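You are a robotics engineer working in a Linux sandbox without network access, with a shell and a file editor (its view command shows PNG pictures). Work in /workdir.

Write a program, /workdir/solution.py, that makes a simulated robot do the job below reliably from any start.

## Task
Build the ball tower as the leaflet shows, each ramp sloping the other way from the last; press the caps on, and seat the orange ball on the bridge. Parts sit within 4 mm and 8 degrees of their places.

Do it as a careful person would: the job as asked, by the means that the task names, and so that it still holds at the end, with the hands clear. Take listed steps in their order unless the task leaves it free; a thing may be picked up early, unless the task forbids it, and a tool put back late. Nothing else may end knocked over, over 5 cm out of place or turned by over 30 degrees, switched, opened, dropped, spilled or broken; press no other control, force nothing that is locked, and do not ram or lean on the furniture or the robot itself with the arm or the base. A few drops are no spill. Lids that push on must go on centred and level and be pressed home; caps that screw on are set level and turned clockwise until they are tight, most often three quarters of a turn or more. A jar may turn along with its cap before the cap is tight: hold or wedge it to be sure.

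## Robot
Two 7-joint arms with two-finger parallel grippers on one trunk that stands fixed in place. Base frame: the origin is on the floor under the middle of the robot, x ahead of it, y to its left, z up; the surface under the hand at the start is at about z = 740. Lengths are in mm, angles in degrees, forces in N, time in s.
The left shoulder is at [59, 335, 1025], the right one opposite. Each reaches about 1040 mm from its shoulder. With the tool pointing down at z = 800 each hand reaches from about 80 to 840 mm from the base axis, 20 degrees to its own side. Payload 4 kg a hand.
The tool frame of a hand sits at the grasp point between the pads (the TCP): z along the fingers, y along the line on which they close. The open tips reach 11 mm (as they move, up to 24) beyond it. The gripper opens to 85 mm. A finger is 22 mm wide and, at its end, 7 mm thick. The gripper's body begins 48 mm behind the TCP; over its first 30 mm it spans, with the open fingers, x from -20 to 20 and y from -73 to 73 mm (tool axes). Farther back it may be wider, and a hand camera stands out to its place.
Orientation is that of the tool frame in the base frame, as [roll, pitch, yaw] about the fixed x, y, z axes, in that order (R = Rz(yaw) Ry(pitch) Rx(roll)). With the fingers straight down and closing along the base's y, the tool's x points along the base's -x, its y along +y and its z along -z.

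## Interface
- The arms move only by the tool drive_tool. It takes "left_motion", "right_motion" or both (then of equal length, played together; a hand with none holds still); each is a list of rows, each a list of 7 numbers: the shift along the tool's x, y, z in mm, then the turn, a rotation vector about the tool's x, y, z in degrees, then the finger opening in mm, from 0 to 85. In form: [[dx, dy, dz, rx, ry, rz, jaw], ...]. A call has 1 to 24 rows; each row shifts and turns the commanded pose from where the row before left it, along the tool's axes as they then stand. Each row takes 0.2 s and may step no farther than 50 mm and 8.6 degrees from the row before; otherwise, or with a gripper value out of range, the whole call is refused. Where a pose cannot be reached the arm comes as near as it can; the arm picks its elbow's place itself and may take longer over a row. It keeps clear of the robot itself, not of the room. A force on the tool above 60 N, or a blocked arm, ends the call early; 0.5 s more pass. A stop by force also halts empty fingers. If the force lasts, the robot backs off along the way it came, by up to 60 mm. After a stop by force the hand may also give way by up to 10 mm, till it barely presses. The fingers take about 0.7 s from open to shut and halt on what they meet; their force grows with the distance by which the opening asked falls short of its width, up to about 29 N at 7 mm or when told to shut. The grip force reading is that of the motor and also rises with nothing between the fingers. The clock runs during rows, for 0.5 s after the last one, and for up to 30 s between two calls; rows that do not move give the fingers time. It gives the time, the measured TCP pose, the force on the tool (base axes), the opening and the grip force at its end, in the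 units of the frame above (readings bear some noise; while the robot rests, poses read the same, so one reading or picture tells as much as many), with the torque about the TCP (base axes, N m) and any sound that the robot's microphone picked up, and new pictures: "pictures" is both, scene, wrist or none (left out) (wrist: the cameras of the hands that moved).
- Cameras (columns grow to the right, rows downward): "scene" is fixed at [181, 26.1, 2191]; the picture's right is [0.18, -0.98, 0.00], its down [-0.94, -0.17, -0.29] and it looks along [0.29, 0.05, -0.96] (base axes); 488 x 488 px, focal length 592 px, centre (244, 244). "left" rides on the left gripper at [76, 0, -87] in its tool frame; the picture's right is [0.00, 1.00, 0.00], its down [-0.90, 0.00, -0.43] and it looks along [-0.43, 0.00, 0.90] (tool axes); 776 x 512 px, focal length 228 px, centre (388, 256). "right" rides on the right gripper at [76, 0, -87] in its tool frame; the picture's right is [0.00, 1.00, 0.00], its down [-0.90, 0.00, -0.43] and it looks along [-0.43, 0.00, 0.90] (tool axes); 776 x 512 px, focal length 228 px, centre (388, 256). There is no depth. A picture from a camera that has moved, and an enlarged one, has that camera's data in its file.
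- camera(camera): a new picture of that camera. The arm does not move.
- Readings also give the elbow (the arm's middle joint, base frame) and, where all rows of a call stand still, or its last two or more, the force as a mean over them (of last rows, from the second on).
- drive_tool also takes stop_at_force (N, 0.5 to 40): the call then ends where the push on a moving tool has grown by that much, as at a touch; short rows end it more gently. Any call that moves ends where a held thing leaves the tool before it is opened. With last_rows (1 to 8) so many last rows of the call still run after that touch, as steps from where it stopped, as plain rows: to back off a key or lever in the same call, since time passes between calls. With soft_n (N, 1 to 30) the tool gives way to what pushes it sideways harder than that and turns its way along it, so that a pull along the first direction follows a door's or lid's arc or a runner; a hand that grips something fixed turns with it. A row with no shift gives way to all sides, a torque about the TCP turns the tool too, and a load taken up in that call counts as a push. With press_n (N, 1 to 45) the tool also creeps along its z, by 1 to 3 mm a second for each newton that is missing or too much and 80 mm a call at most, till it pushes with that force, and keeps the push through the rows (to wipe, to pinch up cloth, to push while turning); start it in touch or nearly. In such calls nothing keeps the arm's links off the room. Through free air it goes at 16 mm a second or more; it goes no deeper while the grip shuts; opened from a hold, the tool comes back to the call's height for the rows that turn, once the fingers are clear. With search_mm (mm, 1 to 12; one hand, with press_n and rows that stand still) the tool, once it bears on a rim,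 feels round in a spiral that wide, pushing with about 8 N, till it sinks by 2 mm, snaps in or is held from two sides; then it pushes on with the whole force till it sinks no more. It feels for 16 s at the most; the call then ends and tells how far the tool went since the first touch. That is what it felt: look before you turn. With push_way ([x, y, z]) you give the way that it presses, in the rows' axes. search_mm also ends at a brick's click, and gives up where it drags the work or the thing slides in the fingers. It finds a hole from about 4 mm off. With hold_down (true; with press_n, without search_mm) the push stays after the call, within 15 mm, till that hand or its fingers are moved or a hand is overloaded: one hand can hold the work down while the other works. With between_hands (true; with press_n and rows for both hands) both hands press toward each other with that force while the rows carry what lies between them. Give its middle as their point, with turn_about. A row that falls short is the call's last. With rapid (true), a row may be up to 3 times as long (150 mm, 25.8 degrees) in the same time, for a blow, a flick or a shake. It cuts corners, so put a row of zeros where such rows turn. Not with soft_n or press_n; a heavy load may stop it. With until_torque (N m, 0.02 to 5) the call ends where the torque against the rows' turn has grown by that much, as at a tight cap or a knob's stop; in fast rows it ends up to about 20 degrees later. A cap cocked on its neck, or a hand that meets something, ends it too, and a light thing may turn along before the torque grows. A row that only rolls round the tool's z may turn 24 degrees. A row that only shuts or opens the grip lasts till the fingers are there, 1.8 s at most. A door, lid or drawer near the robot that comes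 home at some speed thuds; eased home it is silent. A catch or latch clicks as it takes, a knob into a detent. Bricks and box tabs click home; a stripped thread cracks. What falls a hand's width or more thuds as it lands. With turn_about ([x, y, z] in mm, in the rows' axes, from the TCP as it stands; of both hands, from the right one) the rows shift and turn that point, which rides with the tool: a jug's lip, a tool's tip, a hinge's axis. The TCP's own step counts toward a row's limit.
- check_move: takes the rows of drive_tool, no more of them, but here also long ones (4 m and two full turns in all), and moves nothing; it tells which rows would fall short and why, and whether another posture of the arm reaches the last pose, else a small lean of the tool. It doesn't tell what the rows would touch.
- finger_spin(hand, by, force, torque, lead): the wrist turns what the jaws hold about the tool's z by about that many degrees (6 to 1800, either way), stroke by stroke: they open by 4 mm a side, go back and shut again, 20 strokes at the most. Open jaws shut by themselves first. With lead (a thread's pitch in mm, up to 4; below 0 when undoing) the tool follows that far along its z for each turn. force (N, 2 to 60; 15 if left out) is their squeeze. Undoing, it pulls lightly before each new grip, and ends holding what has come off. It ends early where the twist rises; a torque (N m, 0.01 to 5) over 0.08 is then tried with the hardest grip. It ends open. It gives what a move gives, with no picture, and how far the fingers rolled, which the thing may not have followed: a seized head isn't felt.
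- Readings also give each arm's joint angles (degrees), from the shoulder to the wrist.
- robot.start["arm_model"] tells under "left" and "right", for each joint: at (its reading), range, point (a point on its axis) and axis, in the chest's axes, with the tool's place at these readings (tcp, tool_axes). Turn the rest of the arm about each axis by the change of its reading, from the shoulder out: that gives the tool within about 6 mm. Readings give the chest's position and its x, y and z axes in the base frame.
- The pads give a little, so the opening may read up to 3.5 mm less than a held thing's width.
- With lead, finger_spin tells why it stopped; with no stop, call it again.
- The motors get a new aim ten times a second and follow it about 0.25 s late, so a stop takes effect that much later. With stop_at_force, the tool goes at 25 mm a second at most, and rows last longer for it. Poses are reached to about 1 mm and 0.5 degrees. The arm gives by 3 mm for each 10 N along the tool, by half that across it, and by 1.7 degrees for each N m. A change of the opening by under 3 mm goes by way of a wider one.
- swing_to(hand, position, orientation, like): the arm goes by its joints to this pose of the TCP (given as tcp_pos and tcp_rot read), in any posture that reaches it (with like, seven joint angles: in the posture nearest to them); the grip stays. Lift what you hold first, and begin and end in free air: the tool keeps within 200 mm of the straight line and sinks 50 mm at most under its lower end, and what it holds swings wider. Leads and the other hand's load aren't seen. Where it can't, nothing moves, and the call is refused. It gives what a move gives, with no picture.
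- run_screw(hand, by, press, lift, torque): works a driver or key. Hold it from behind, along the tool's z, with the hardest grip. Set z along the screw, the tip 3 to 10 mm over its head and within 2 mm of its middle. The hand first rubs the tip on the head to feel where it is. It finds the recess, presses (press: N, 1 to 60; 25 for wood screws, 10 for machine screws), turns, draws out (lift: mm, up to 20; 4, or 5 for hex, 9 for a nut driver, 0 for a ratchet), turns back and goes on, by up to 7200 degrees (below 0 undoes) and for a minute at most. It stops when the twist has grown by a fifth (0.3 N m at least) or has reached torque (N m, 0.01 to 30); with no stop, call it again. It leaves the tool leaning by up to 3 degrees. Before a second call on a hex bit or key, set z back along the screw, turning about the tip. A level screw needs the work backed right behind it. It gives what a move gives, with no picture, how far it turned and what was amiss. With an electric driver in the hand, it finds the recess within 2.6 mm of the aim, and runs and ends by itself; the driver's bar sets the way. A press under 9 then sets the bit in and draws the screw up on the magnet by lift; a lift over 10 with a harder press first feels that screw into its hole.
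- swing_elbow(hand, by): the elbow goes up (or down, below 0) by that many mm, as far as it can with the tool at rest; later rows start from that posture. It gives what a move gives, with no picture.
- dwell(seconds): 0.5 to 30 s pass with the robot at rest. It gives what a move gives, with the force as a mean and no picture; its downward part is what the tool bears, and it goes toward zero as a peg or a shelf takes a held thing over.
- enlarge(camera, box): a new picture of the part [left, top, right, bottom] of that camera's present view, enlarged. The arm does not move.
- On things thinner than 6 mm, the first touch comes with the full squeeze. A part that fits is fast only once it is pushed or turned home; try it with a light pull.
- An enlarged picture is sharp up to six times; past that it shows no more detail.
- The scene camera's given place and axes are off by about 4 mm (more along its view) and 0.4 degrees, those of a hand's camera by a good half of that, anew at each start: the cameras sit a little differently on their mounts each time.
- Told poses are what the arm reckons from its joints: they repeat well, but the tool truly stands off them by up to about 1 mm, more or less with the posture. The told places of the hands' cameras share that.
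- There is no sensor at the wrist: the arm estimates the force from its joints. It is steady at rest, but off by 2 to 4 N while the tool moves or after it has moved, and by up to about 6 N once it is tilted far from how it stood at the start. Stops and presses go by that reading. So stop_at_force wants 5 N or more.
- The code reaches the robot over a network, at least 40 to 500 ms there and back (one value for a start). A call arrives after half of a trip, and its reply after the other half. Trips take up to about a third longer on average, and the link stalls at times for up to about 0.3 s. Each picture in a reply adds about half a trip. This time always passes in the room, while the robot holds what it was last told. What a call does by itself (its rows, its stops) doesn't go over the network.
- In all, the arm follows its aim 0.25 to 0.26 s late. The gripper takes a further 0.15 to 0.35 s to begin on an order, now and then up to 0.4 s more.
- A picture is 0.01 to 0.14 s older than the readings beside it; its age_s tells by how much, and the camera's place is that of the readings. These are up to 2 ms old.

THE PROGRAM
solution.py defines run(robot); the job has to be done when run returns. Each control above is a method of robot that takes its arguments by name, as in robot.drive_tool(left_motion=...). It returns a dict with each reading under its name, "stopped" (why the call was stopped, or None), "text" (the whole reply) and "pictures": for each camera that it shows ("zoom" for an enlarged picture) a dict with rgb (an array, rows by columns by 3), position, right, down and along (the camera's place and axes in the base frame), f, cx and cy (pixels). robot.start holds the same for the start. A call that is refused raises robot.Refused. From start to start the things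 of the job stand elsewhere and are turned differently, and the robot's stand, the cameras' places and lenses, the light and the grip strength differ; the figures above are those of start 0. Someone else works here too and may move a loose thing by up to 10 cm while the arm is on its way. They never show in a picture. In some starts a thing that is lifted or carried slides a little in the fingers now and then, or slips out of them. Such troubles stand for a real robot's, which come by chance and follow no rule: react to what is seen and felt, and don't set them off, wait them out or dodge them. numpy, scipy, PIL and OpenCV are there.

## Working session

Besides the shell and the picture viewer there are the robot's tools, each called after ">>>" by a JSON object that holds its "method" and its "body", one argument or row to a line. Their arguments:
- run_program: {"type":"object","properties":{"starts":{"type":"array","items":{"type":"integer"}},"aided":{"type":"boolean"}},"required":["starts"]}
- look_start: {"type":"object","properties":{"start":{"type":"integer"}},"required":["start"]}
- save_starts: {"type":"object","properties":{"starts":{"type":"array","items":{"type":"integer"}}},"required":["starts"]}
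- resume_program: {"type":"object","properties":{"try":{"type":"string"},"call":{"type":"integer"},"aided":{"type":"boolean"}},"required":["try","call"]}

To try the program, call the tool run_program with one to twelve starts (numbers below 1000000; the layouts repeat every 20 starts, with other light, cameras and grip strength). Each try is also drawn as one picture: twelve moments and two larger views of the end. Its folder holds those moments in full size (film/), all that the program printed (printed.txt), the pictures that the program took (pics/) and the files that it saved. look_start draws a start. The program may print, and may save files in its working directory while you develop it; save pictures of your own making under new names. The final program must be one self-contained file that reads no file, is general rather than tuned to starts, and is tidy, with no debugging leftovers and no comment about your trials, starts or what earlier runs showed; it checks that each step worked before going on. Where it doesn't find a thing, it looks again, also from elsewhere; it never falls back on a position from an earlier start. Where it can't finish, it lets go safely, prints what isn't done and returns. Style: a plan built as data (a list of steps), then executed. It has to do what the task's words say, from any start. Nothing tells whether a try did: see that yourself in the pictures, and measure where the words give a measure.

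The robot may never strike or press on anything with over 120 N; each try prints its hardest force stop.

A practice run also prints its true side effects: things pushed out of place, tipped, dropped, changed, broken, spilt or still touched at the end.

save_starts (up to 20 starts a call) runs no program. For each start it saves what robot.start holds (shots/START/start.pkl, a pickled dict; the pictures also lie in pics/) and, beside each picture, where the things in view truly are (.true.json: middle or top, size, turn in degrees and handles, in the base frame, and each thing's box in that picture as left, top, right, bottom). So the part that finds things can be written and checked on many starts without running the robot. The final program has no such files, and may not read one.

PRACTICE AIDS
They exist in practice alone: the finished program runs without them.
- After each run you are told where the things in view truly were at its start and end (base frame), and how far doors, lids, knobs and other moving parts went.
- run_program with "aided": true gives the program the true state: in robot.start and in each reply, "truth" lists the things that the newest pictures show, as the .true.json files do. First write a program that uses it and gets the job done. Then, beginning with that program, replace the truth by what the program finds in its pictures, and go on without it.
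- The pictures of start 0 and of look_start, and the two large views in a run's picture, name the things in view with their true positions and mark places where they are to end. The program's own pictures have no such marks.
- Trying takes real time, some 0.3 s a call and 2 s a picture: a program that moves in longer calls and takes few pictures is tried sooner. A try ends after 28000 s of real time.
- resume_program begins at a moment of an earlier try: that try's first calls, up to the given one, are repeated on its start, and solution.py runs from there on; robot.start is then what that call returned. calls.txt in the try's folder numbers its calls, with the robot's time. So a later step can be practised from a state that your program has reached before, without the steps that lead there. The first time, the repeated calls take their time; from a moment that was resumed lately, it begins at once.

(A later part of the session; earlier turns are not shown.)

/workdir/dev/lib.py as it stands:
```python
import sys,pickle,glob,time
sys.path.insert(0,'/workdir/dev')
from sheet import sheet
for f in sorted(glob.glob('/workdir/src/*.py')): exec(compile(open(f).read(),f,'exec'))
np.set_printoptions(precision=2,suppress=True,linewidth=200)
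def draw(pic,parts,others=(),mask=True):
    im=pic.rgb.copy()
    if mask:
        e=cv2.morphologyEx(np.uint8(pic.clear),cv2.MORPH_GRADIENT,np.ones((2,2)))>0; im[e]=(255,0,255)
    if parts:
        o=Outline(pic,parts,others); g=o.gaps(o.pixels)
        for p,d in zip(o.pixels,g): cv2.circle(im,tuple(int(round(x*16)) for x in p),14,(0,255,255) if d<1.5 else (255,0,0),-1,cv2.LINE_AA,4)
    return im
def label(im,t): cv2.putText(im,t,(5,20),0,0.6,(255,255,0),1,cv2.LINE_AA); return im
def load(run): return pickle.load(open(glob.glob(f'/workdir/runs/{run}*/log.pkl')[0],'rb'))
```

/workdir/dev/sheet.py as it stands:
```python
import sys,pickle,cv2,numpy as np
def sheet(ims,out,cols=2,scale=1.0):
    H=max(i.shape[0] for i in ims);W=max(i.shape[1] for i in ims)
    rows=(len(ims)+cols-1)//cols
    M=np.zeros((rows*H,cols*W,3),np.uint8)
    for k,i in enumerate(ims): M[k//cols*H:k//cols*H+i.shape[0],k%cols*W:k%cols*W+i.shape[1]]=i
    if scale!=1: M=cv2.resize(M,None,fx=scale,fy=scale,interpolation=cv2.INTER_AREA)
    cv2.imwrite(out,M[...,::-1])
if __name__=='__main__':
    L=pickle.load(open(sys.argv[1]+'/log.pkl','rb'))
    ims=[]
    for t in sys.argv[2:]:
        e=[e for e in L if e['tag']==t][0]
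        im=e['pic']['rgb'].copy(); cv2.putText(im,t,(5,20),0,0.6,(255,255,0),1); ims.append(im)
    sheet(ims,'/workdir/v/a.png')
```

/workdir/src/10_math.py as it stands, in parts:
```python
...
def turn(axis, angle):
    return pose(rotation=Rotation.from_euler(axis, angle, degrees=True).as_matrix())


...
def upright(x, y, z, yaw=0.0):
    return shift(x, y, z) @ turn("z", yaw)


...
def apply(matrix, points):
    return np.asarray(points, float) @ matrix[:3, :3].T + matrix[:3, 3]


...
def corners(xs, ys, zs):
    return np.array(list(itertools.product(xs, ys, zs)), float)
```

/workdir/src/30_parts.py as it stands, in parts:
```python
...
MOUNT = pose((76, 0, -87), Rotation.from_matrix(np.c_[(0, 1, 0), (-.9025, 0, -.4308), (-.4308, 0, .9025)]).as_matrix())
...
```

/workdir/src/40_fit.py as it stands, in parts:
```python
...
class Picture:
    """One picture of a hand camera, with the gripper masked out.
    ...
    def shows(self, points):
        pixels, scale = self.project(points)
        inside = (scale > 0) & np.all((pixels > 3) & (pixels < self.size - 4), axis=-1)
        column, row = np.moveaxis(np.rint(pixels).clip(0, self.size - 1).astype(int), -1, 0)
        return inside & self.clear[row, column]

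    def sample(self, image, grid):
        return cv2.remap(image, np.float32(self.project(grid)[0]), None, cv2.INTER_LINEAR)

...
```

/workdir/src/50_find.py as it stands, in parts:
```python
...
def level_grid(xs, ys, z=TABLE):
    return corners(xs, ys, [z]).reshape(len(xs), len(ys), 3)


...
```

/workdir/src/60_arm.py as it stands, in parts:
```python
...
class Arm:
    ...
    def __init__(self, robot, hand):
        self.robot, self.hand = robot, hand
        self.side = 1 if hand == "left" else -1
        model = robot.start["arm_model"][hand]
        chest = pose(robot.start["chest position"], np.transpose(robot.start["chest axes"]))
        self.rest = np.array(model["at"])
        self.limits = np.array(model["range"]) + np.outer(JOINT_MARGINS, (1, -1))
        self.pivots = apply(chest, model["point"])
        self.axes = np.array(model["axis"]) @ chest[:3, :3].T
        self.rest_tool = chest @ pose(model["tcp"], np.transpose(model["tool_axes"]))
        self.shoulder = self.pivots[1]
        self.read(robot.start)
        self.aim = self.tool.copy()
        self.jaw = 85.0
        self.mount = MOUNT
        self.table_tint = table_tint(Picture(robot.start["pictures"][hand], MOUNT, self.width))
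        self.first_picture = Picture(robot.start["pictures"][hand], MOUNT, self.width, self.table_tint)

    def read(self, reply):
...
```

>>> {"method": "run_program", "body": {
  "starts": [140,141,142,143,144,145,146,147,148,149],
  "aided": true
}}

```text
start 140: the program ran to its end; ended at 41 s after 19 calls; force stops 0; side effects: none; picture: runs/012_start140/film.png
truly, at the start (base frame, mm): tower base middle [557.0, 115.0, 755.0], turned -90.0 degrees; run-out middle [684.0, 91.0, 754.0], turned -98.0 degrees; catch pad middle [418.0, 192.0, 749.0], turned -82.0 degrees; yellow pillar middle [435.0, -31.0, 764.0], turned -87.0 degrees; yellow pillar middle [730.0, -214.0, 764.0], turned 157.0 degrees; tower ramp middle [418.0, 427.0, 759.0], turned 56.0 degrees; blue pillar middle [713.0, -360.0, 760.0], turned 102.0 degrees; red pillar middle [376.0, 11.0, 753.0], turned 123.0 degrees; tower ramp middle [507.0, -184.0, 759.0], turned -88.0 degrees; blue pillar middle [664.0, -141.0, 760.0], turned 32.0 degrees; red pillar middle [825.0, -244.0, 753.0], turned -25.0 degrees; tower ramp middle [550.0, 455.0, 759.0], turned -89.0 degrees; blue pillar middle [755.0, -130.0, 760.0], turned 99.0 degrees; red pillar middle [399.0, -156.0, 753.0], turned 159.0 degrees; tower ramp middle [588.0, -215.0, 759.0], turned -86.0 degrees; blue pillar middle [681.0, -217.0, 760.0], turned -69.0 degrees
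truly, at the end (base frame, mm): tower base middle [557.0, 115.0, 755.0], turned -90.0 degrees; run-out middle [684.0, 91.0, 754.0], turned -98.0 degrees; catch pad middle [418.0, 192.0, 749.0], turned -82.0 degrees; yellow pillar middle [435.0, -31.0, 764.0], turned -87.0 degrees; yellow pillar middle [730.0, -214.0, 764.0], turned 157.0 degrees; tower ramp middle [418.0, 427.0, 759.0], turned 56.0 degrees; blue pillar middle [713.0, -360.0, 760.0], turned 102.0 degrees; red pillar middle [376.0, 11.0, 753.0], turned 123.0 degrees; tower ramp middle [507.0, -184.0, 759.0], turned -88.0 degrees; blue pillar middle [664.0, -141.0, 760.0], turned 32.0 degrees; red pillar middle [825.0, -244.0, 753.0], turned -25.0 degrees; tower ramp middle [550.0, 455.0, 759.0], turned -89.0 degrees; blue pillar middle [755.0, -130.0, 760.0], turned 99.0 degrees; red pillar middle [399.0, -156.0, 753.0], turned 159.0 degrees; tower ramp middle [588.0, -215.0, 759.0], turned -86.0 degrees; blue pillar middle [681.0, -217.0, 760.0], turned -69.0 degrees
right [ 580. -314. 1100.] q [-18.8  35.5 -45.4  55.9  24.5  96.9  72.2] [-11.4  31.8 -26.9  56.4  13.8  94.6  78.9] err [-0.2 -0.1 -0.5  0.1  0.1  0.3]

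start 141: the program ran to its end; ended at 40 s after 19 calls; force stops 0; side effects: none; picture: runs/012_start141/film.png
truly, at the start (base frame, mm): tower base middle [557.0, 115.0, 755.0], turned -90.0 degrees; run-out middle [707.0, 141.0, 754.0], turned -33.0 degrees; catch pad middle [733.0, 3.0, 749.0], turned -170.0 degrees; yellow pillar middle [683.0, -403.0, 764.0], turned -63.0 degrees; yellow pillar middle [737.0, -277.0, 764.0], turned 102.0 degrees; tower ramp middle [464.0, 457.0, 759.0], turned -91.0 degrees; blue pillar middle [480.0, -203.0, 760.0], turned 66.0 degrees; red pillar middle [689.0, -142.0, 753.0], turned -117.0 degrees; tower ramp middle [527.0, -239.0, 759.0], turned -91.0 degrees; blue pillar middle [384.0, -162.0, 760.0], turned -144.0 degrees; red pillar middle [637.0, -344.0, 753.0], turned -36.0 degrees; tower ramp middle [562.0, 471.0, 759.0], turned -84.0 degrees; blue pillar middle [850.0, -241.0, 760.0], turned -136.0 degrees; red pillar middle [626.0, -193.0, 753.0], turned 31.0 degrees; tower ramp middle [572.0, -200.0, 759.0], turned 90.0 degrees; blue pillar middle [738.0, -88.0, 760.0], turned 57.0 degrees
truly, at the end (base frame, mm): tower base middle [557.0, 115.0, 755.0], turned -90.0 degrees; run-out middle [707.0, 141.0, 754.0], turned -33.0 degrees; catch pad middle [733.0, 3.0, 749.0], turned -170.0 degrees; yellow pillar middle [683.0, -403.0, 764.0], turned -63.0 degrees; yellow pillar middle [737.0, -277.0, 764.0], turned 102.0 degrees; tower ramp middle [464.0, 457.0, 759.0], turned -91.0 degrees; blue pillar middle [480.0, -203.0, 760.0], turned 66.0 degrees; red pillar middle [689.0, -142.0, 753.0], turned -117.0 degrees; tower ramp middle [527.0, -239.0, 759.0], turned -91.0 degrees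; blue pillar middle [384.0, -162.0, 760.0], turned -144.0 degrees; red pillar middle [637.0, -344.0, 753.0], turned -36.0 degrees; tower ramp middle [562.0, 471.0, 759.0], turned -84.0 degrees; blue pillar middle [850.0, -241.0, 760.0], turned -136.0 degrees; red pillar middle [626.0, -193.0, 753.0], turned 31.0 degrees; tower ramp middle [572.0, -200.0, 759.0], turned 90.0 degrees; blue pillar middle [738.0, -88.0, 760.0], turned 57.0 degrees
right [ 580. -314. 1100.] q [-24.   40.4 -62.9  56.1  36.1 100.4  65.2] [-12.5  32.1 -29.5  56.6  15.5  94.6  78. ] err [-0.6  0.  -0.5 -0.1 -0.2  0.2]

start 142: the program ran to its end; ended at 36 s after 19 calls; force stops 0; side effects: none; picture: runs/012_start142/film.png
truly, at the start (base frame, mm): tower base middle [449.0, 59.0, 755.0], turned -2.0 degrees; run-out middle [646.0, -250.0, 754.0], turned -76.0 degrees; catch pad middle [705.0, -123.0, 749.0], turned -155.0 degrees; yellow pillar middle [516.0, -505.0, 764.0], turned -135.0 degrees; yellow pillar middle [702.0, -363.0, 764.0], turned -53.0 degrees; tower ramp middle [445.0, 312.0, 759.0], turned -114.0 degrees; blue pillar middle [363.0, -63.0, 760.0], turned 127.0 degrees; red pillar middle [665.0, -492.0, 753.0], turned -174.0 degrees; tower ramp middle [512.0, -276.0, 759.0], turned -93.0 degrees; blue pillar middle [633.0, -111.0, 760.0], turned -171.0 degrees; red pillar middle [293.0, -221.0, 753.0], turned 90.0 degrees; tower ramp middle [571.0, 302.0, 759.0], turned -86.0 degrees; blue pillar middle [716.0, -229.0, 760.0], turned -117.0 degrees; red pillar middle [635.0, 46.0, 753.0], turned 63.0 degrees; tower ramp middle [577.0, -180.0, 759.0], turned 87.0 degrees; blue pillar middle [333.0, -292.0, 760.0], turned -34.0 degrees
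truly, at the end (base frame, mm): tower base middle [449.0, 59.0, 755.0], turned -2.0 degrees; run-out middle [646.0, -250.0, 754.0], turned -76.0 degrees; catch pad middle [705.0, -123.0, 749.0], turned -155.0 degrees; yellow pillar middle [516.0, -505.0, 764.0], turned -135.0 degrees; yellow pillar middle [702.0, -363.0, 764.0], turned -53.0 degrees; tower ramp middle [445.0, 312.0, 759.0], turned -114.0 degrees; blue pillar middle [363.0, -63.0, 760.0], turned 127.0 degrees; red pillar middle [665.0, -492.0, 753.0], turned -174.0 degrees; tower ramp middle [512.0, -276.0, 759.0], turned -93.0 degrees; blue pillar middle [633.0, -111.0, 760.0], turned -171.0 degrees; red pillar middle [293.0, -221.0, 753.0], turned 90.0 degrees; tower ramp middle [571.0, 302.0, 759.0], turned -86.0 degrees; blue pillar middle [716.0, -229.0, 760.0], turned -117.0 degrees; red pillar middle [635.0, 46.0, 753.0], turned 63.0 degrees; tower ramp middle [577.0, -180.0, 759.0], turned 87.0 degrees; blue pillar middle [333.0, -292.0, 760.0], turned -34.0 degrees
right [ 580. -410. 1100.] q [-33.6  40.6 -61.5  54.5  35.6 100.7  76.7] [-22.2  32.9 -28.3  54.9  14.8  95.2  89.2] err [ 0.   0.2 -1.  -0.1  0.1  0.1]

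start 143: the program ran to its end; ended at 36 s after 18 calls; force stops 0; side effects: none; picture: runs/012_start143/film.png
truly, at the start (base frame, mm): tower base middle [557.0, -85.0, 755.0], turned -90.0 degrees; run-out middle [681.0, -15.0, 754.0], turned -86.0 degrees; catch pad middle [796.0, -369.0, 749.0], turned 148.0 degrees; yellow pillar middle [631.0, -377.0, 764.0], turned 5.0 degrees; yellow pillar middle [647.0, -335.0, 764.0], turned 164.0 degrees; tower ramp middle [351.0, 76.0, 759.0], turned 111.0 degrees; blue pillar middle [374.0, -339.0, 760.0], turned -107.0 degrees; red pillar middle [743.0, -203.0, 753.0], turned 152.0 degrees; tower ramp middle [513.0, -374.0, 759.0], turned -96.0 degrees; blue pillar middle [726.0, -433.0, 760.0], turned 177.0 degrees; red pillar middle [649.0, -503.0, 753.0], turned 136.0 degrees; tower ramp middle [554.0, 270.0, 759.0], turned -73.0 degrees; blue pillar middle [438.0, -263.0, 760.0], turned 135.0 degrees; red pillar middle [687.0, -220.0, 753.0], turned 28.0 degrees; tower ramp middle [572.0, -400.0, 759.0], turned 90.0 degrees; blue pillar middle [671.0, -396.0, 760.0], turned -1.0 degrees
truly, at the end (base frame, mm): tower base middle [557.0, -85.0, 755.0], turned -90.0 degrees; run-out middle [681.0, -15.0, 754.0], turned -86.0 degrees; catch pad middle [796.0, -369.0, 749.0], turned 148.0 degrees; yellow pillar middle [631.0, -377.0, 764.0], turned 5.0 degrees; yellow pillar middle [647.0, -335.0, 764.0], turned 164.0 degrees; tower ramp middle [351.0, 76.0, 759.0], turned 111.0 degrees; blue pillar middle [374.0, -339.0, 760.0], turned -107.0 degrees; red pillar middle [743.0, -203.0, 753.0], turned 152.0 degrees; tower ramp middle [513.0, -374.0, 759.0], turned -96.0 degrees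; blue pillar middle [726.0, -433.0, 760.0], turned 177.0 degrees; red pillar middle [649.0, -503.0, 753.0], turned 136.0 degrees; tower ramp middle [554.0, 270.0, 759.0], turned -73.0 degrees; blue pillar middle [438.0, -263.0, 760.0], turned 135.0 degrees; red pillar middle [687.0, -220.0, 753.0], turned 28.0 degrees; tower ramp middle [572.0, -400.0, 759.0], turned 90.0 degrees; blue pillar middle [671.0, -396.0, 760.0], turned -1.0 degrees

start 144: the program ran to its end; ended at 38 s after 18 calls; force stops 0; side effects: none; picture: runs/012_start144/film.png
truly, at the start (base frame, mm): tower base middle [557.0, 115.0, 755.0], turned -90.0 degrees; run-out middle [416.0, 112.0, 754.0], turned -112.0 degrees; catch pad middle [829.0, -162.0, 749.0], turned -95.0 degrees; yellow pillar middle [468.0, -85.0, 764.0], turned 60.0 degrees; yellow pillar middle [805.0, -240.0, 764.0], turned 101.0 degrees; tower ramp middle [492.0, 465.0, 759.0], turned 84.0 degrees; blue pillar middle [534.0, -164.0, 760.0], turned 133.0 degrees; red pillar middle [565.0, -359.0, 753.0], turned -63.0 degrees; tower ramp middle [371.0, -305.0, 759.0], turned -25.0 degrees; blue pillar middle [418.0, -157.0, 760.0], turned -159.0 degrees; red pillar middle [720.0, -227.0, 753.0], turned -123.0 degrees; tower ramp middle [574.0, 456.0, 759.0], turned -91.0 degrees; blue pillar middle [721.0, 143.0, 760.0], turned -178.0 degrees; red pillar middle [701.0, 81.0, 753.0], turned 137.0 degrees; tower ramp middle [613.0, -182.0, 759.0], turned 103.0 degrees; blue pillar middle [480.0, -160.0, 760.0], turned -49.0 degrees
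truly, at the end (base frame, mm): tower base middle [557.0, 115.0, 755.0], turned -90.0 degrees; run-out middle [416.0, 112.0, 754.0], turned -112.0 degrees; catch pad middle [829.0, -162.0, 749.0], turned -95.0 degrees; yellow pillar middle [468.0, -85.0, 764.0], turned 60.0 degrees; yellow pillar middle [805.0, -240.0, 764.0], turned 101.0 degrees; tower ramp middle [492.0, 465.0, 759.0], turned 84.0 degrees; blue pillar middle [534.0, -164.0, 760.0], turned 133.0 degrees; red pillar middle [565.0, -359.0, 753.0], turned -63.0 degrees; tower ramp middle [371.0, -305.0, 759.0], turned -25.0 degrees; blue pillar middle [418.0, -157.0, 760.0], turned -159.0 degrees; red pillar middle [720.0, -227.0, 753.0], turned -123.0 degrees; tower ramp middle [574.0, 456.0, 759.0], turned -91.0 degrees; blue pillar middle [721.0, 143.0, 760.0], turned -178.0 degrees; red pillar middle [701.0, 81.0, 753.0], turned 137.0 degrees; tower ramp middle [613.0, -182.0, 759.0], turned 103.0 degrees; blue pillar middle [480.0, -160.0, 760.0], turned -49.0 degrees

start 145: the program ran to its end; ended at 37 s after 19 calls; force stops 0; side effects: none; picture: runs/012_start145/film.png
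truly, at the start (base frame, mm): tower base middle [557.0, 15.0, 755.0], turned -90.0 degrees; run-out middle [686.0, -23.0, 754.0], turned 89.0 degrees; catch pad middle [869.0, -323.0, 749.0], turned -86.0 degrees; yellow pillar middle [436.0, 71.0, 764.0], turned -125.0 degrees; yellow pillar middle [730.0, -319.0, 764.0], turned 64.0 degrees; tower ramp middle [515.0, 359.0, 759.0], turned -91.0 degrees; blue pillar middle [357.0, -223.0, 760.0], turned -87.0 degrees; red pillar middle [458.0, -485.0, 753.0], turned 170.0 degrees; tower ramp middle [482.0, -307.0, 759.0], turned -93.0 degrees; blue pillar middle [722.0, -157.0, 760.0], turned 141.0 degrees; red pillar middle [596.0, -515.0, 753.0], turned 52.0 degrees; tower ramp middle [581.0, 318.0, 759.0], turned -88.0 degrees; blue pillar middle [747.0, -243.0, 760.0], turned 50.0 degrees; red pillar middle [790.0, -328.0, 753.0], turned -22.0 degrees; tower ramp middle [619.0, -309.0, 759.0], turned 120.0 degrees; blue pillar middle [647.0, -505.0, 760.0], turned 163.0 degrees
truly, at the end (base frame, mm): tower base middle [557.0, 15.0, 755.0], turned -90.0 degrees; run-out middle [686.0, -23.0, 754.0], turned 89.0 degrees; catch pad middle [869.0, -323.0, 749.0], turned -86.0 degrees; yellow pillar middle [436.0, 71.0, 764.0], turned -125.0 degrees; yellow pillar middle [730.0, -319.0, 764.0], turned 64.0 degrees; tower ramp middle [515.0, 359.0, 759.0], turned -91.0 degrees; blue pillar middle [357.0, -223.0, 760.0], turned -87.0 degrees; red pillar middle [458.0, -485.0, 753.0], turned 170.0 degrees; tower ramp middle [482.0, -307.0, 759.0], turned -93.0 degrees; blue pillar middle [722.0, -157.0, 760.0], turned 141.0 degrees; red pillar middle [596.0, -515.0, 753.0], turned 52.0 degrees; tower ramp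 middle [581.0, 318.0, 759.0], turned -88.0 degrees; blue pillar middle [747.0, -243.0, 760.0], turned 50.0 degrees; red pillar middle [790.0, -328.0, 753.0], turned -22.0 degrees; tower ramp middle [619.0, -309.0, 759.0], turned 120.0 degrees; blue pillar middle [647.0, -505.0, 760.0], turned 163.0 degrees
right [ 580. -412. 1100.] q [-30.9  37.8 -51.2  54.4  28.8  98.5  80.9] [-22.8  33.1 -29.4  54.8  15.6  95.3  88.9] err [ 0.  -0.1 -0.3  0.  -0.   0.1]

start 146: the program ran to its end; ended at 34 s after 18 calls; force stops 0; side effects: none; picture: runs/012_start146/film.png
truly, at the start (base frame, mm): tower base middle [567.0, 120.0, 755.0], turned -89.0 degrees; run-out middle [718.0, 219.0, 754.0], turned -120.0 degrees; catch pad middle [720.0, 89.0, 749.0], turned 49.0 degrees; yellow pillar middle [719.0, -334.0, 764.0], turned -84.0 degrees; yellow pillar middle [732.0, -273.0, 764.0], turned 80.0 degrees; tower ramp middle [358.0, 254.0, 759.0], turned -43.0 degrees; blue pillar middle [326.0, -98.0, 760.0], turned -117.0 degrees; red pillar middle [450.0, -325.0, 753.0], turned -105.0 degrees; tower ramp middle [526.0, -180.0, 759.0], turned -91.0 degrees; blue pillar middle [781.0, -184.0, 760.0], turned -78.0 degrees; red pillar middle [373.0, -231.0, 753.0], turned 119.0 degrees; tower ramp middle [522.0, 476.0, 759.0], turned -91.0 degrees; blue pillar middle [860.0, -144.0, 760.0], turned -142.0 degrees; red pillar middle [911.0, -193.0, 753.0], turned 22.0 degrees; tower ramp middle [606.0, -227.0, 759.0], turned 104.0 degrees; blue pillar middle [695.0, -140.0, 760.0], turned 49.0 degrees
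truly, at the end (base frame, mm): tower base middle [567.0, 120.0, 755.0], turned -89.0 degrees; run-out middle [718.0, 219.0, 754.0], turned -120.0 degrees; catch pad middle [720.0, 89.0, 749.0], turned 49.0 degrees; yellow pillar middle [719.0, -334.0, 764.0], turned -84.0 degrees; yellow pillar middle [732.0, -273.0, 764.0], turned 80.0 degrees; tower ramp middle [358.0, 254.0, 759.0], turned -43.0 degrees; blue pillar middle [326.0, -98.0, 760.0], turned -117.0 degrees; red pillar middle [450.0, -325.0, 753.0], turned -105.0 degrees; tower ramp middle [526.0, -180.0, 759.0], turned -91.0 degrees; blue pillar middle [781.0, -184.0, 760.0], turned -78.0 degrees; red pillar middle [373.0, -231.0, 753.0], turned 119.0 degrees; tower ramp middle [522.0, 476.0, 759.0], turned -91.0 degrees; blue pillar middle [860.0, -144.0, 760.0], turned -142.0 degrees; red pillar middle [911.0, -193.0, 753.0], turned 22.0 degrees; tower ramp middle [606.0, -227.0, 759.0], turned 104.0 degrees; blue pillar middle [695.0, -140.0, 760.0], turned 49.0 degrees

start 147: the program ran to its end; ended at 43 s after 19 calls; force stops 0; side effects: none; picture: runs/012_start147/film.png
truly, at the start (base frame, mm): tower base middle [481.0, 10.0, 755.0], turned -43.0 degrees; run-out middle [737.0, 41.0, 754.0], turned 86.0 degrees; catch pad middle [626.0, -316.0, 749.0], turned 50.0 degrees; yellow pillar middle [652.0, -390.0, 764.0], turned -8.0 degrees; yellow pillar middle [763.0, -456.0, 764.0], turned -82.0 degrees; tower ramp middle [396.0, 343.0, 759.0], turned 109.0 degrees; blue pillar middle [819.0, -267.0, 760.0], turned 51.0 degrees; red pillar middle [683.0, -89.0, 753.0], turned 29.0 degrees; tower ramp middle [391.0, -365.0, 759.0], turned 53.0 degrees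; blue pillar middle [624.0, -217.0, 760.0], turned 90.0 degrees; red pillar middle [468.0, -180.0, 753.0], turned -119.0 degrees; tower ramp middle [536.0, 348.0, 759.0], turned -98.0 degrees; blue pillar middle [678.0, -37.0, 760.0], turned 74.0 degrees; red pillar middle [765.0, -351.0, 753.0], turned -134.0 degrees; tower ramp middle [522.0, -292.0, 759.0], turned 91.0 degrees; blue pillar middle [607.0, -437.0, 760.0], turned -149.0 degrees
truly, at the end (base frame, mm): tower base middle [481.0, 10.0, 755.0], turned -43.0 degrees; run-out middle [737.0, 41.0, 754.0], turned 86.0 degrees; catch pad middle [626.0, -316.0, 749.0], turned 50.0 degrees; yellow pillar middle [652.0, -390.0, 764.0], turned -8.0 degrees; yellow pillar middle [763.0, -456.0, 764.0], turned -82.0 degrees; tower ramp middle [396.0, 343.0, 759.0], turned 109.0 degrees; blue pillar middle [819.0, -267.0, 760.0], turned 51.0 degrees; red pillar middle [683.0, -89.0, 753.0], turned 29.0 degrees; tower ramp middle [391.0, -365.0, 759.0], turned 53.0 degrees; blue pillar middle [624.0, -217.0, 760.0], turned 90.0 degrees; red pillar middle [468.0, -180.0, 753.0], turned -119.0 degrees; tower ramp middle [536.0, 348.0, 759.0], turned -98.0 degrees; blue pillar middle [678.0, -37.0, 760.0], turned 74.0 degrees; red pillar middle [765.0, -351.0, 753.0], turned -134.0 degrees; tower ramp middle [522.0, -292.0, 759.0], turned 91.0 degrees; blue pillar middle [607.0, -437.0, 760.0], turned -149.0 degrees
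right [ 580. -412. 1100.] q [-32.3  39.7 -57.2  54.   33.  100.2  78.6] [-20.5  32.4 -24.1  54.8  12.7  95.2  90.8] err [ 0.  -0.9 -1.   0.2 -0.  -0. ]

start 148: the program ran to its end; ended at 36 s after 19 calls; force stops 0; side effects: none; picture: runs/012_start148/film.png
truly, at the start (base frame, mm): tower base middle [497.0, 48.0, 755.0], turned 179.0 degrees; run-out middle [709.0, 55.0, 754.0], turned -92.0 degrees; catch pad middle [703.0, -58.0, 749.0], turned -21.0 degrees; yellow pillar middle [635.0, -152.0, 764.0], turned -66.0 degrees; yellow pillar middle [599.0, -98.0, 764.0], turned -26.0 degrees; tower ramp middle [391.0, 271.0, 759.0], turned 15.0 degrees; blue pillar middle [477.0, -329.0, 760.0], turned -112.0 degrees; red pillar middle [715.0, -193.0, 753.0], turned -101.0 degrees; tower ramp middle [551.0, -491.0, 759.0], turned -175.0 degrees; blue pillar middle [669.0, -412.0, 760.0], turned -91.0 degrees; red pillar middle [770.0, -528.0, 753.0], turned 85.0 degrees; tower ramp middle [579.0, 365.0, 759.0], turned -88.0 degrees; blue pillar middle [667.0, -221.0, 760.0], turned 18.0 degrees; red pillar middle [386.0, -200.0, 753.0], turned -148.0 degrees; tower ramp middle [568.0, -307.0, 759.0], turned 82.0 degrees; blue pillar middle [688.0, -350.0, 760.0], turned 87.0 degrees
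truly, at the end (base frame, mm): tower base middle [497.0, 48.0, 755.0], turned 179.0 degrees; run-out middle [709.0, 55.0, 754.0], turned -92.0 degrees; catch pad middle [703.0, -58.0, 749.0], turned -21.0 degrees; yellow pillar middle [635.0, -152.0, 764.0], turned -66.0 degrees; yellow pillar middle [599.0, -98.0, 764.0], turned -26.0 degrees; tower ramp middle [391.0, 271.0, 759.0], turned 15.0 degrees; blue pillar middle [477.0, -329.0, 760.0], turned -112.0 degrees; red pillar middle [715.0, -193.0, 753.0], turned -101.0 degrees; tower ramp middle [551.0, -491.0, 759.0], turned -175.0 degrees; blue pillar middle [669.0, -412.0, 760.0], turned -91.0 degrees; red pillar middle [770.0, -528.0, 753.0], turned 85.0 degrees; tower ramp middle [579.0, 365.0, 759.0], turned -88.0 degrees; blue pillar middle [667.0, -221.0, 760.0], turned 18.0 degrees; red pillar middle [386.0, -200.0, 753.0], turned -148.0 degrees; tower ramp middle [568.0, -307.0, 759.0], turned 82.0 degrees; blue pillar middle [688.0, -350.0, 760.0], turned 87.0 degrees
right [ 580. -412. 1100.] q [-31.9  38.9 -55.   54.3  31.3  99.3  79.5] [-21.7  32.7 -26.6  54.9  13.9  95.   90. ] err [ 0.4  0.  -0.3  0.   0.2 -0. ]

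start 149: the program ran to its end; ended at 39 s after 19 calls; force stops 0; side effects: none; picture: runs/012_start149/film.png
truly, at the start (base frame, mm): tower base middle [477.0, 16.0, 755.0], turned -6.0 degrees; run-out middle [712.0, 136.0, 754.0], turned 111.0 degrees; catch pad middle [685.0, -8.0, 749.0], turned 70.0 degrees; yellow pillar middle [817.0, -324.0, 764.0], turned -126.0 degrees; yellow pillar middle [419.0, -144.0, 764.0], turned -152.0 degrees; tower ramp middle [516.0, 188.0, 759.0], turned 0.0 degrees; blue pillar middle [683.0, -238.0, 760.0], turned 8.0 degrees; red pillar middle [681.0, -432.0, 753.0], turned 48.0 degrees; tower ramp middle [511.0, -259.0, 759.0], turned -90.0 degrees; blue pillar middle [420.0, -238.0, 760.0], turned 112.0 degrees; red pillar middle [643.0, -190.0, 753.0], turned -9.0 degrees; tower ramp middle [515.0, 404.0, 759.0], turned -93.0 degrees; blue pillar middle [730.0, -288.0, 760.0], turned -89.0 degrees; red pillar middle [787.0, -229.0, 753.0], turned -119.0 degrees; tower ramp middle [564.0, -227.0, 759.0], turned 93.0 degrees; blue pillar middle [677.0, -116.0, 760.0], turned -174.0 degrees
truly, at the end (base frame, mm): tower base middle [477.0, 16.0, 755.0], turned -6.0 degrees; run-out middle [712.0, 136.0, 754.0], turned 111.0 degrees; catch pad middle [685.0, -8.0, 749.0], turned 70.0 degrees; yellow pillar middle [817.0, -324.0, 764.0], turned -126.0 degrees; yellow pillar middle [419.0, -144.0, 764.0], turned -152.0 degrees; tower ramp middle [516.0, 188.0, 759.0], turned 0.0 degrees; blue pillar middle [683.0, -238.0, 760.0], turned 8.0 degrees; red pillar middle [681.0, -432.0, 753.0], turned 48.0 degrees; tower ramp middle [511.0, -259.0, 759.0], turned -90.0 degrees; blue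 pillar middle [420.0, -238.0, 760.0], turned 112.0 degrees; red pillar middle [643.0, -190.0, 753.0], turned -9.0 degrees; tower ramp middle [515.0, 404.0, 759.0], turned -93.0 degrees; blue pillar middle [730.0, -288.0, 760.0], turned -89.0 degrees; red pillar middle [787.0, -229.0, 753.0], turned -119.0 degrees; tower ramp middle [564.0, -227.0, 759.0], turned 93.0 degrees; blue pillar middle [677.0, -116.0, 760.0], turned -174.0 degrees
right [ 580. -362. 1100.] q [-28.7  39.8 -60.8  55.6  34.7 100.1  71.5] [-16.8  31.8 -27.4  56.3  14.3  94.6  84.1] err [ 0.  -0.1 -1.8 -0.1 -0.1  0.1]
```

```bash
cd /workdir; cat >> dev/lib.py <<'E'
def survey_pics(run): return [Picture(e['pic'],MOUNT,85,e['tint']) for e in load(run)]
E
cat > dev/t7.py <<'E'
exec(open('/workdir/dev/lib.py').read())
Hs=[];ims=[]
for k in range(140,150):
    P=survey_pics(f'012_start{k}'); H=np.zeros((400,400,3)); N=np.zeros((400,400))
    G=level_grid(np.arange(300,770,1.),np.arange(-380,500,1.),750)
    for p in P:
        s=p.shows(G); t=p.sample(p.tint,G)[s]; c=p.sample(p.rgb,G)[s]
        i=np.int32((t*[130,-130]+[110,160]).clip(0,399)); np.add.at(H,(i[:,1],i[:,0]),c); np.add.at(N,(i[:,1],i[:,0]),1)
    im=np.uint8((H/N.clip(1)[...,None]*1.3).clip(0,255)*(N>1)[...,None]); im[160,::3]=255; im[::3,110]=255
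    for v in (-1.5,-1,-.5,.5,1,1.5): im[int(160-130*v)%400,::13]=200; im[::13,int(110+130*v)%400]=200
    Hs.append(im); ims.append(cv2.resize(P[1].rgb,(400,264)))
sheet([np.vstack([a,b]) for a,b in zip(Hs,ims)],'/workdir/v/a.png',cols=5,scale=.9)
E
python3 dev/t7.py
```

```text
(no output)
```

View /workdir/v/a.png

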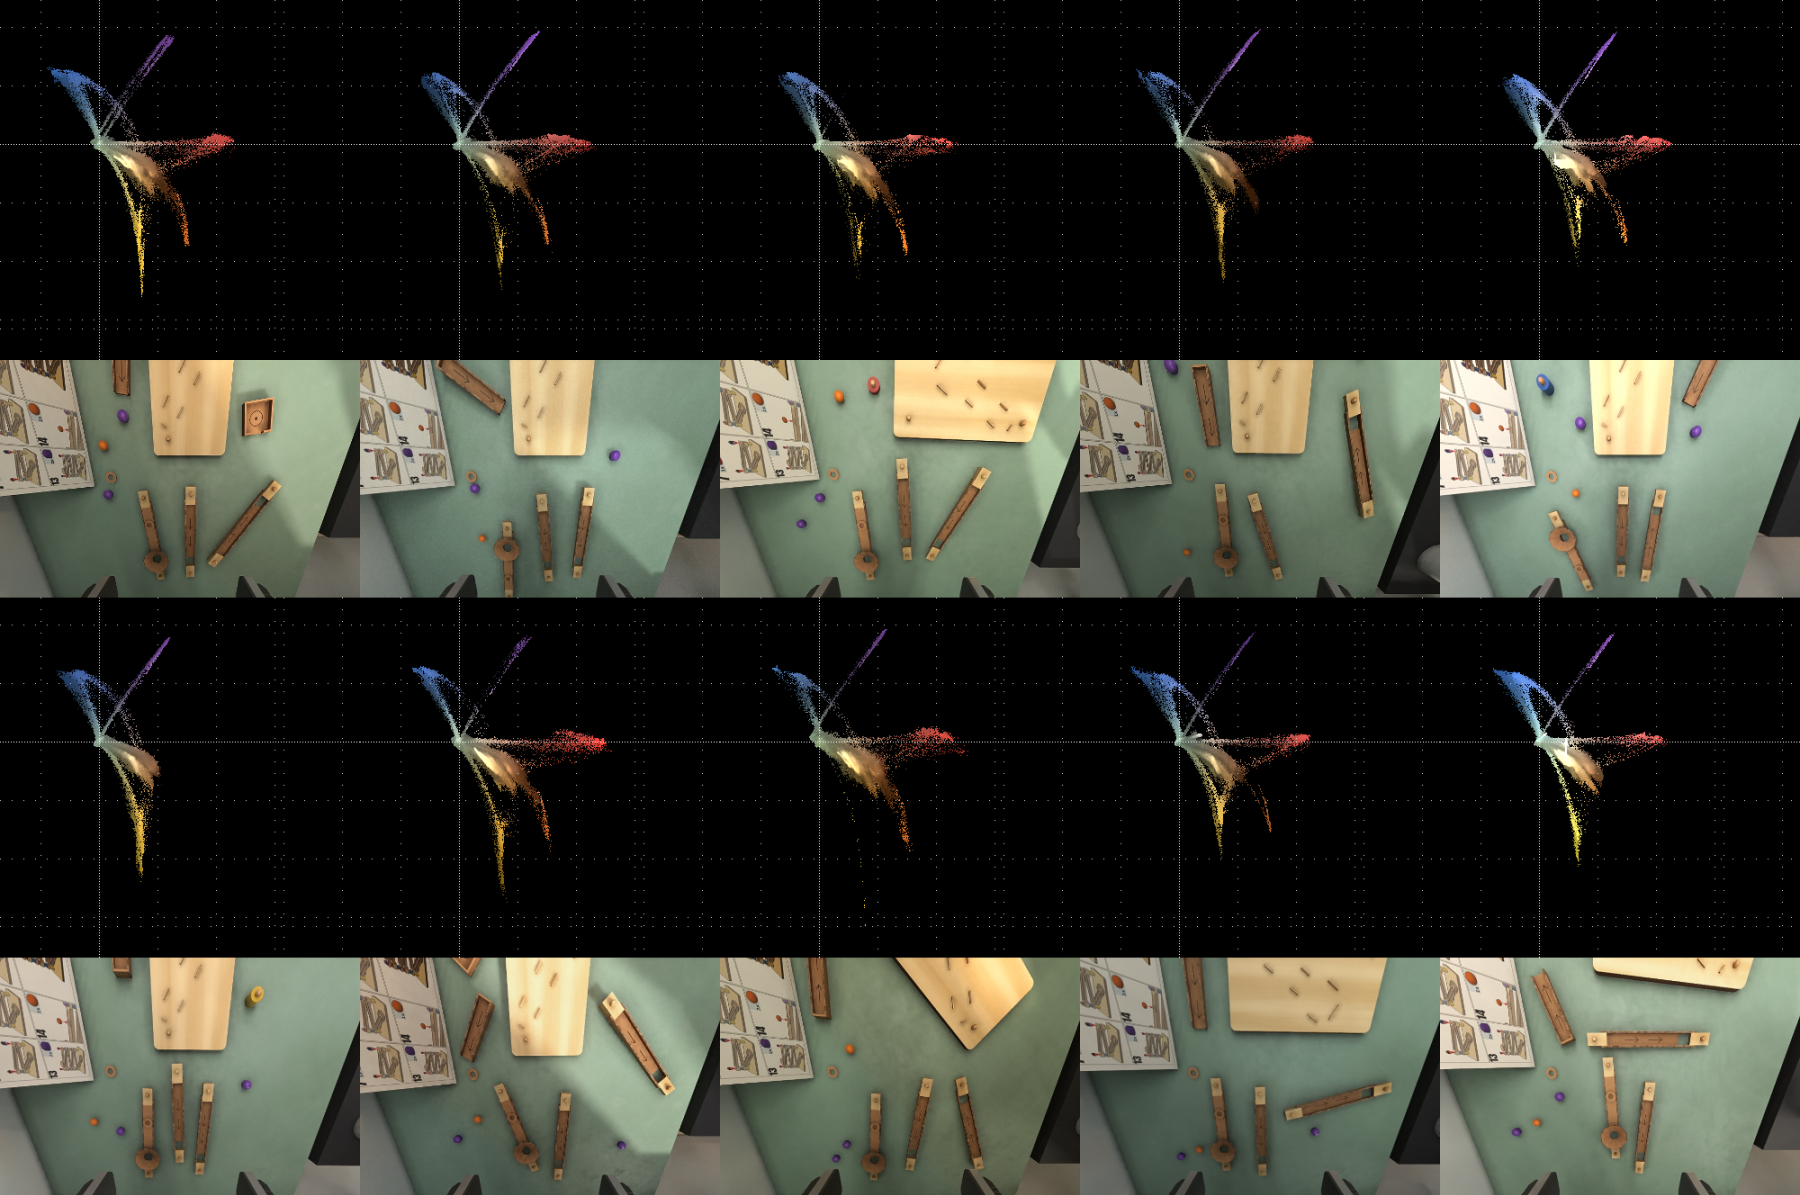

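```bash
cd /workdir; cat > dev/t8.py <<'E'
exec(open('/workdir/dev/lib.py').read())
ims=[]
for k in (140,143,146,149):
    L=load(f'012_start{k}'); P=survey_pics(f'012_start{k}'); far,right,left=L[0]['table']
    G=level_grid(np.arange(far,180,-2.),np.arange(left,right,-2.),740)
    S=np.array([p.shows(G) for p in P]); C=np.array([p.sample(p.rgb,G) for p in P])
    ims.append(np.uint8((C*S[...,None]).sum(0)/S.sum(0).clip(1)[...,None]))
# leaflet plane
P=survey_pics('012_start140')
from scipy.optimize import minimize
def plane(v): return upright(v[0],115,740,v[1])@turn('y',v[2])
g=corners([0],np.arange(200,-200,-2.),np.arange(110,5,-2.)).reshape(200,53,3)
def cost(v):
    G=apply(plane(v),g); S=np.array([p.shows(G) for p in P]); C=[p.sample(p.logs[...,1],G) for p in P]; C=np.array([cv2.GaussianBlur(c,(0,0),1)-cv2.GaussianBlur(c,(0,0),6) for c in C])
    m=(C*S).sum(0)/S.sum(0).clip(1); return (((C-m)**2)*S).sum()/((C**2)*S).sum()/max((S.sum(0)-1).clip(0).sum()/S.sum(),1e-3)
best=min(itertools.product(range(770,830,6),range(-10,11,2),(15,20,25,30)),key=cost)
r=minimize(cost,best,method='Nelder-Mead'); print(r.x,r.fun)
G=apply(plane(r.x),corners([0],np.arange(300,-300,-1.),np.arange(380,-20,-1.)).reshape(600,400,3).swapaxes(0,1))
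s=pickle.load(open('/workdir/shots/0/start.pkl','rb'))['pictures']['scene']; sc=Picture(s,MOUNT,85)
S=np.array([p.shows(G) for p in P]); C=np.array([p.sample(p.rgb,G) for p in P])
for im in (np.uint8((C*S[...,None]).sum(0)/S.sum(0).clip(1)[...,None]),sc.sample(sc.rgb,G)):
    im[30::50,::5]=(255,0,0); im[::5,::50]=(255,0,0); ims.append(im)
sheet(ims,'/workdir/v/a.png',cols=2)
E
python3 dev/t8.py
```

```text
[790.16   0.    24.78] 0.8003008583318915
```

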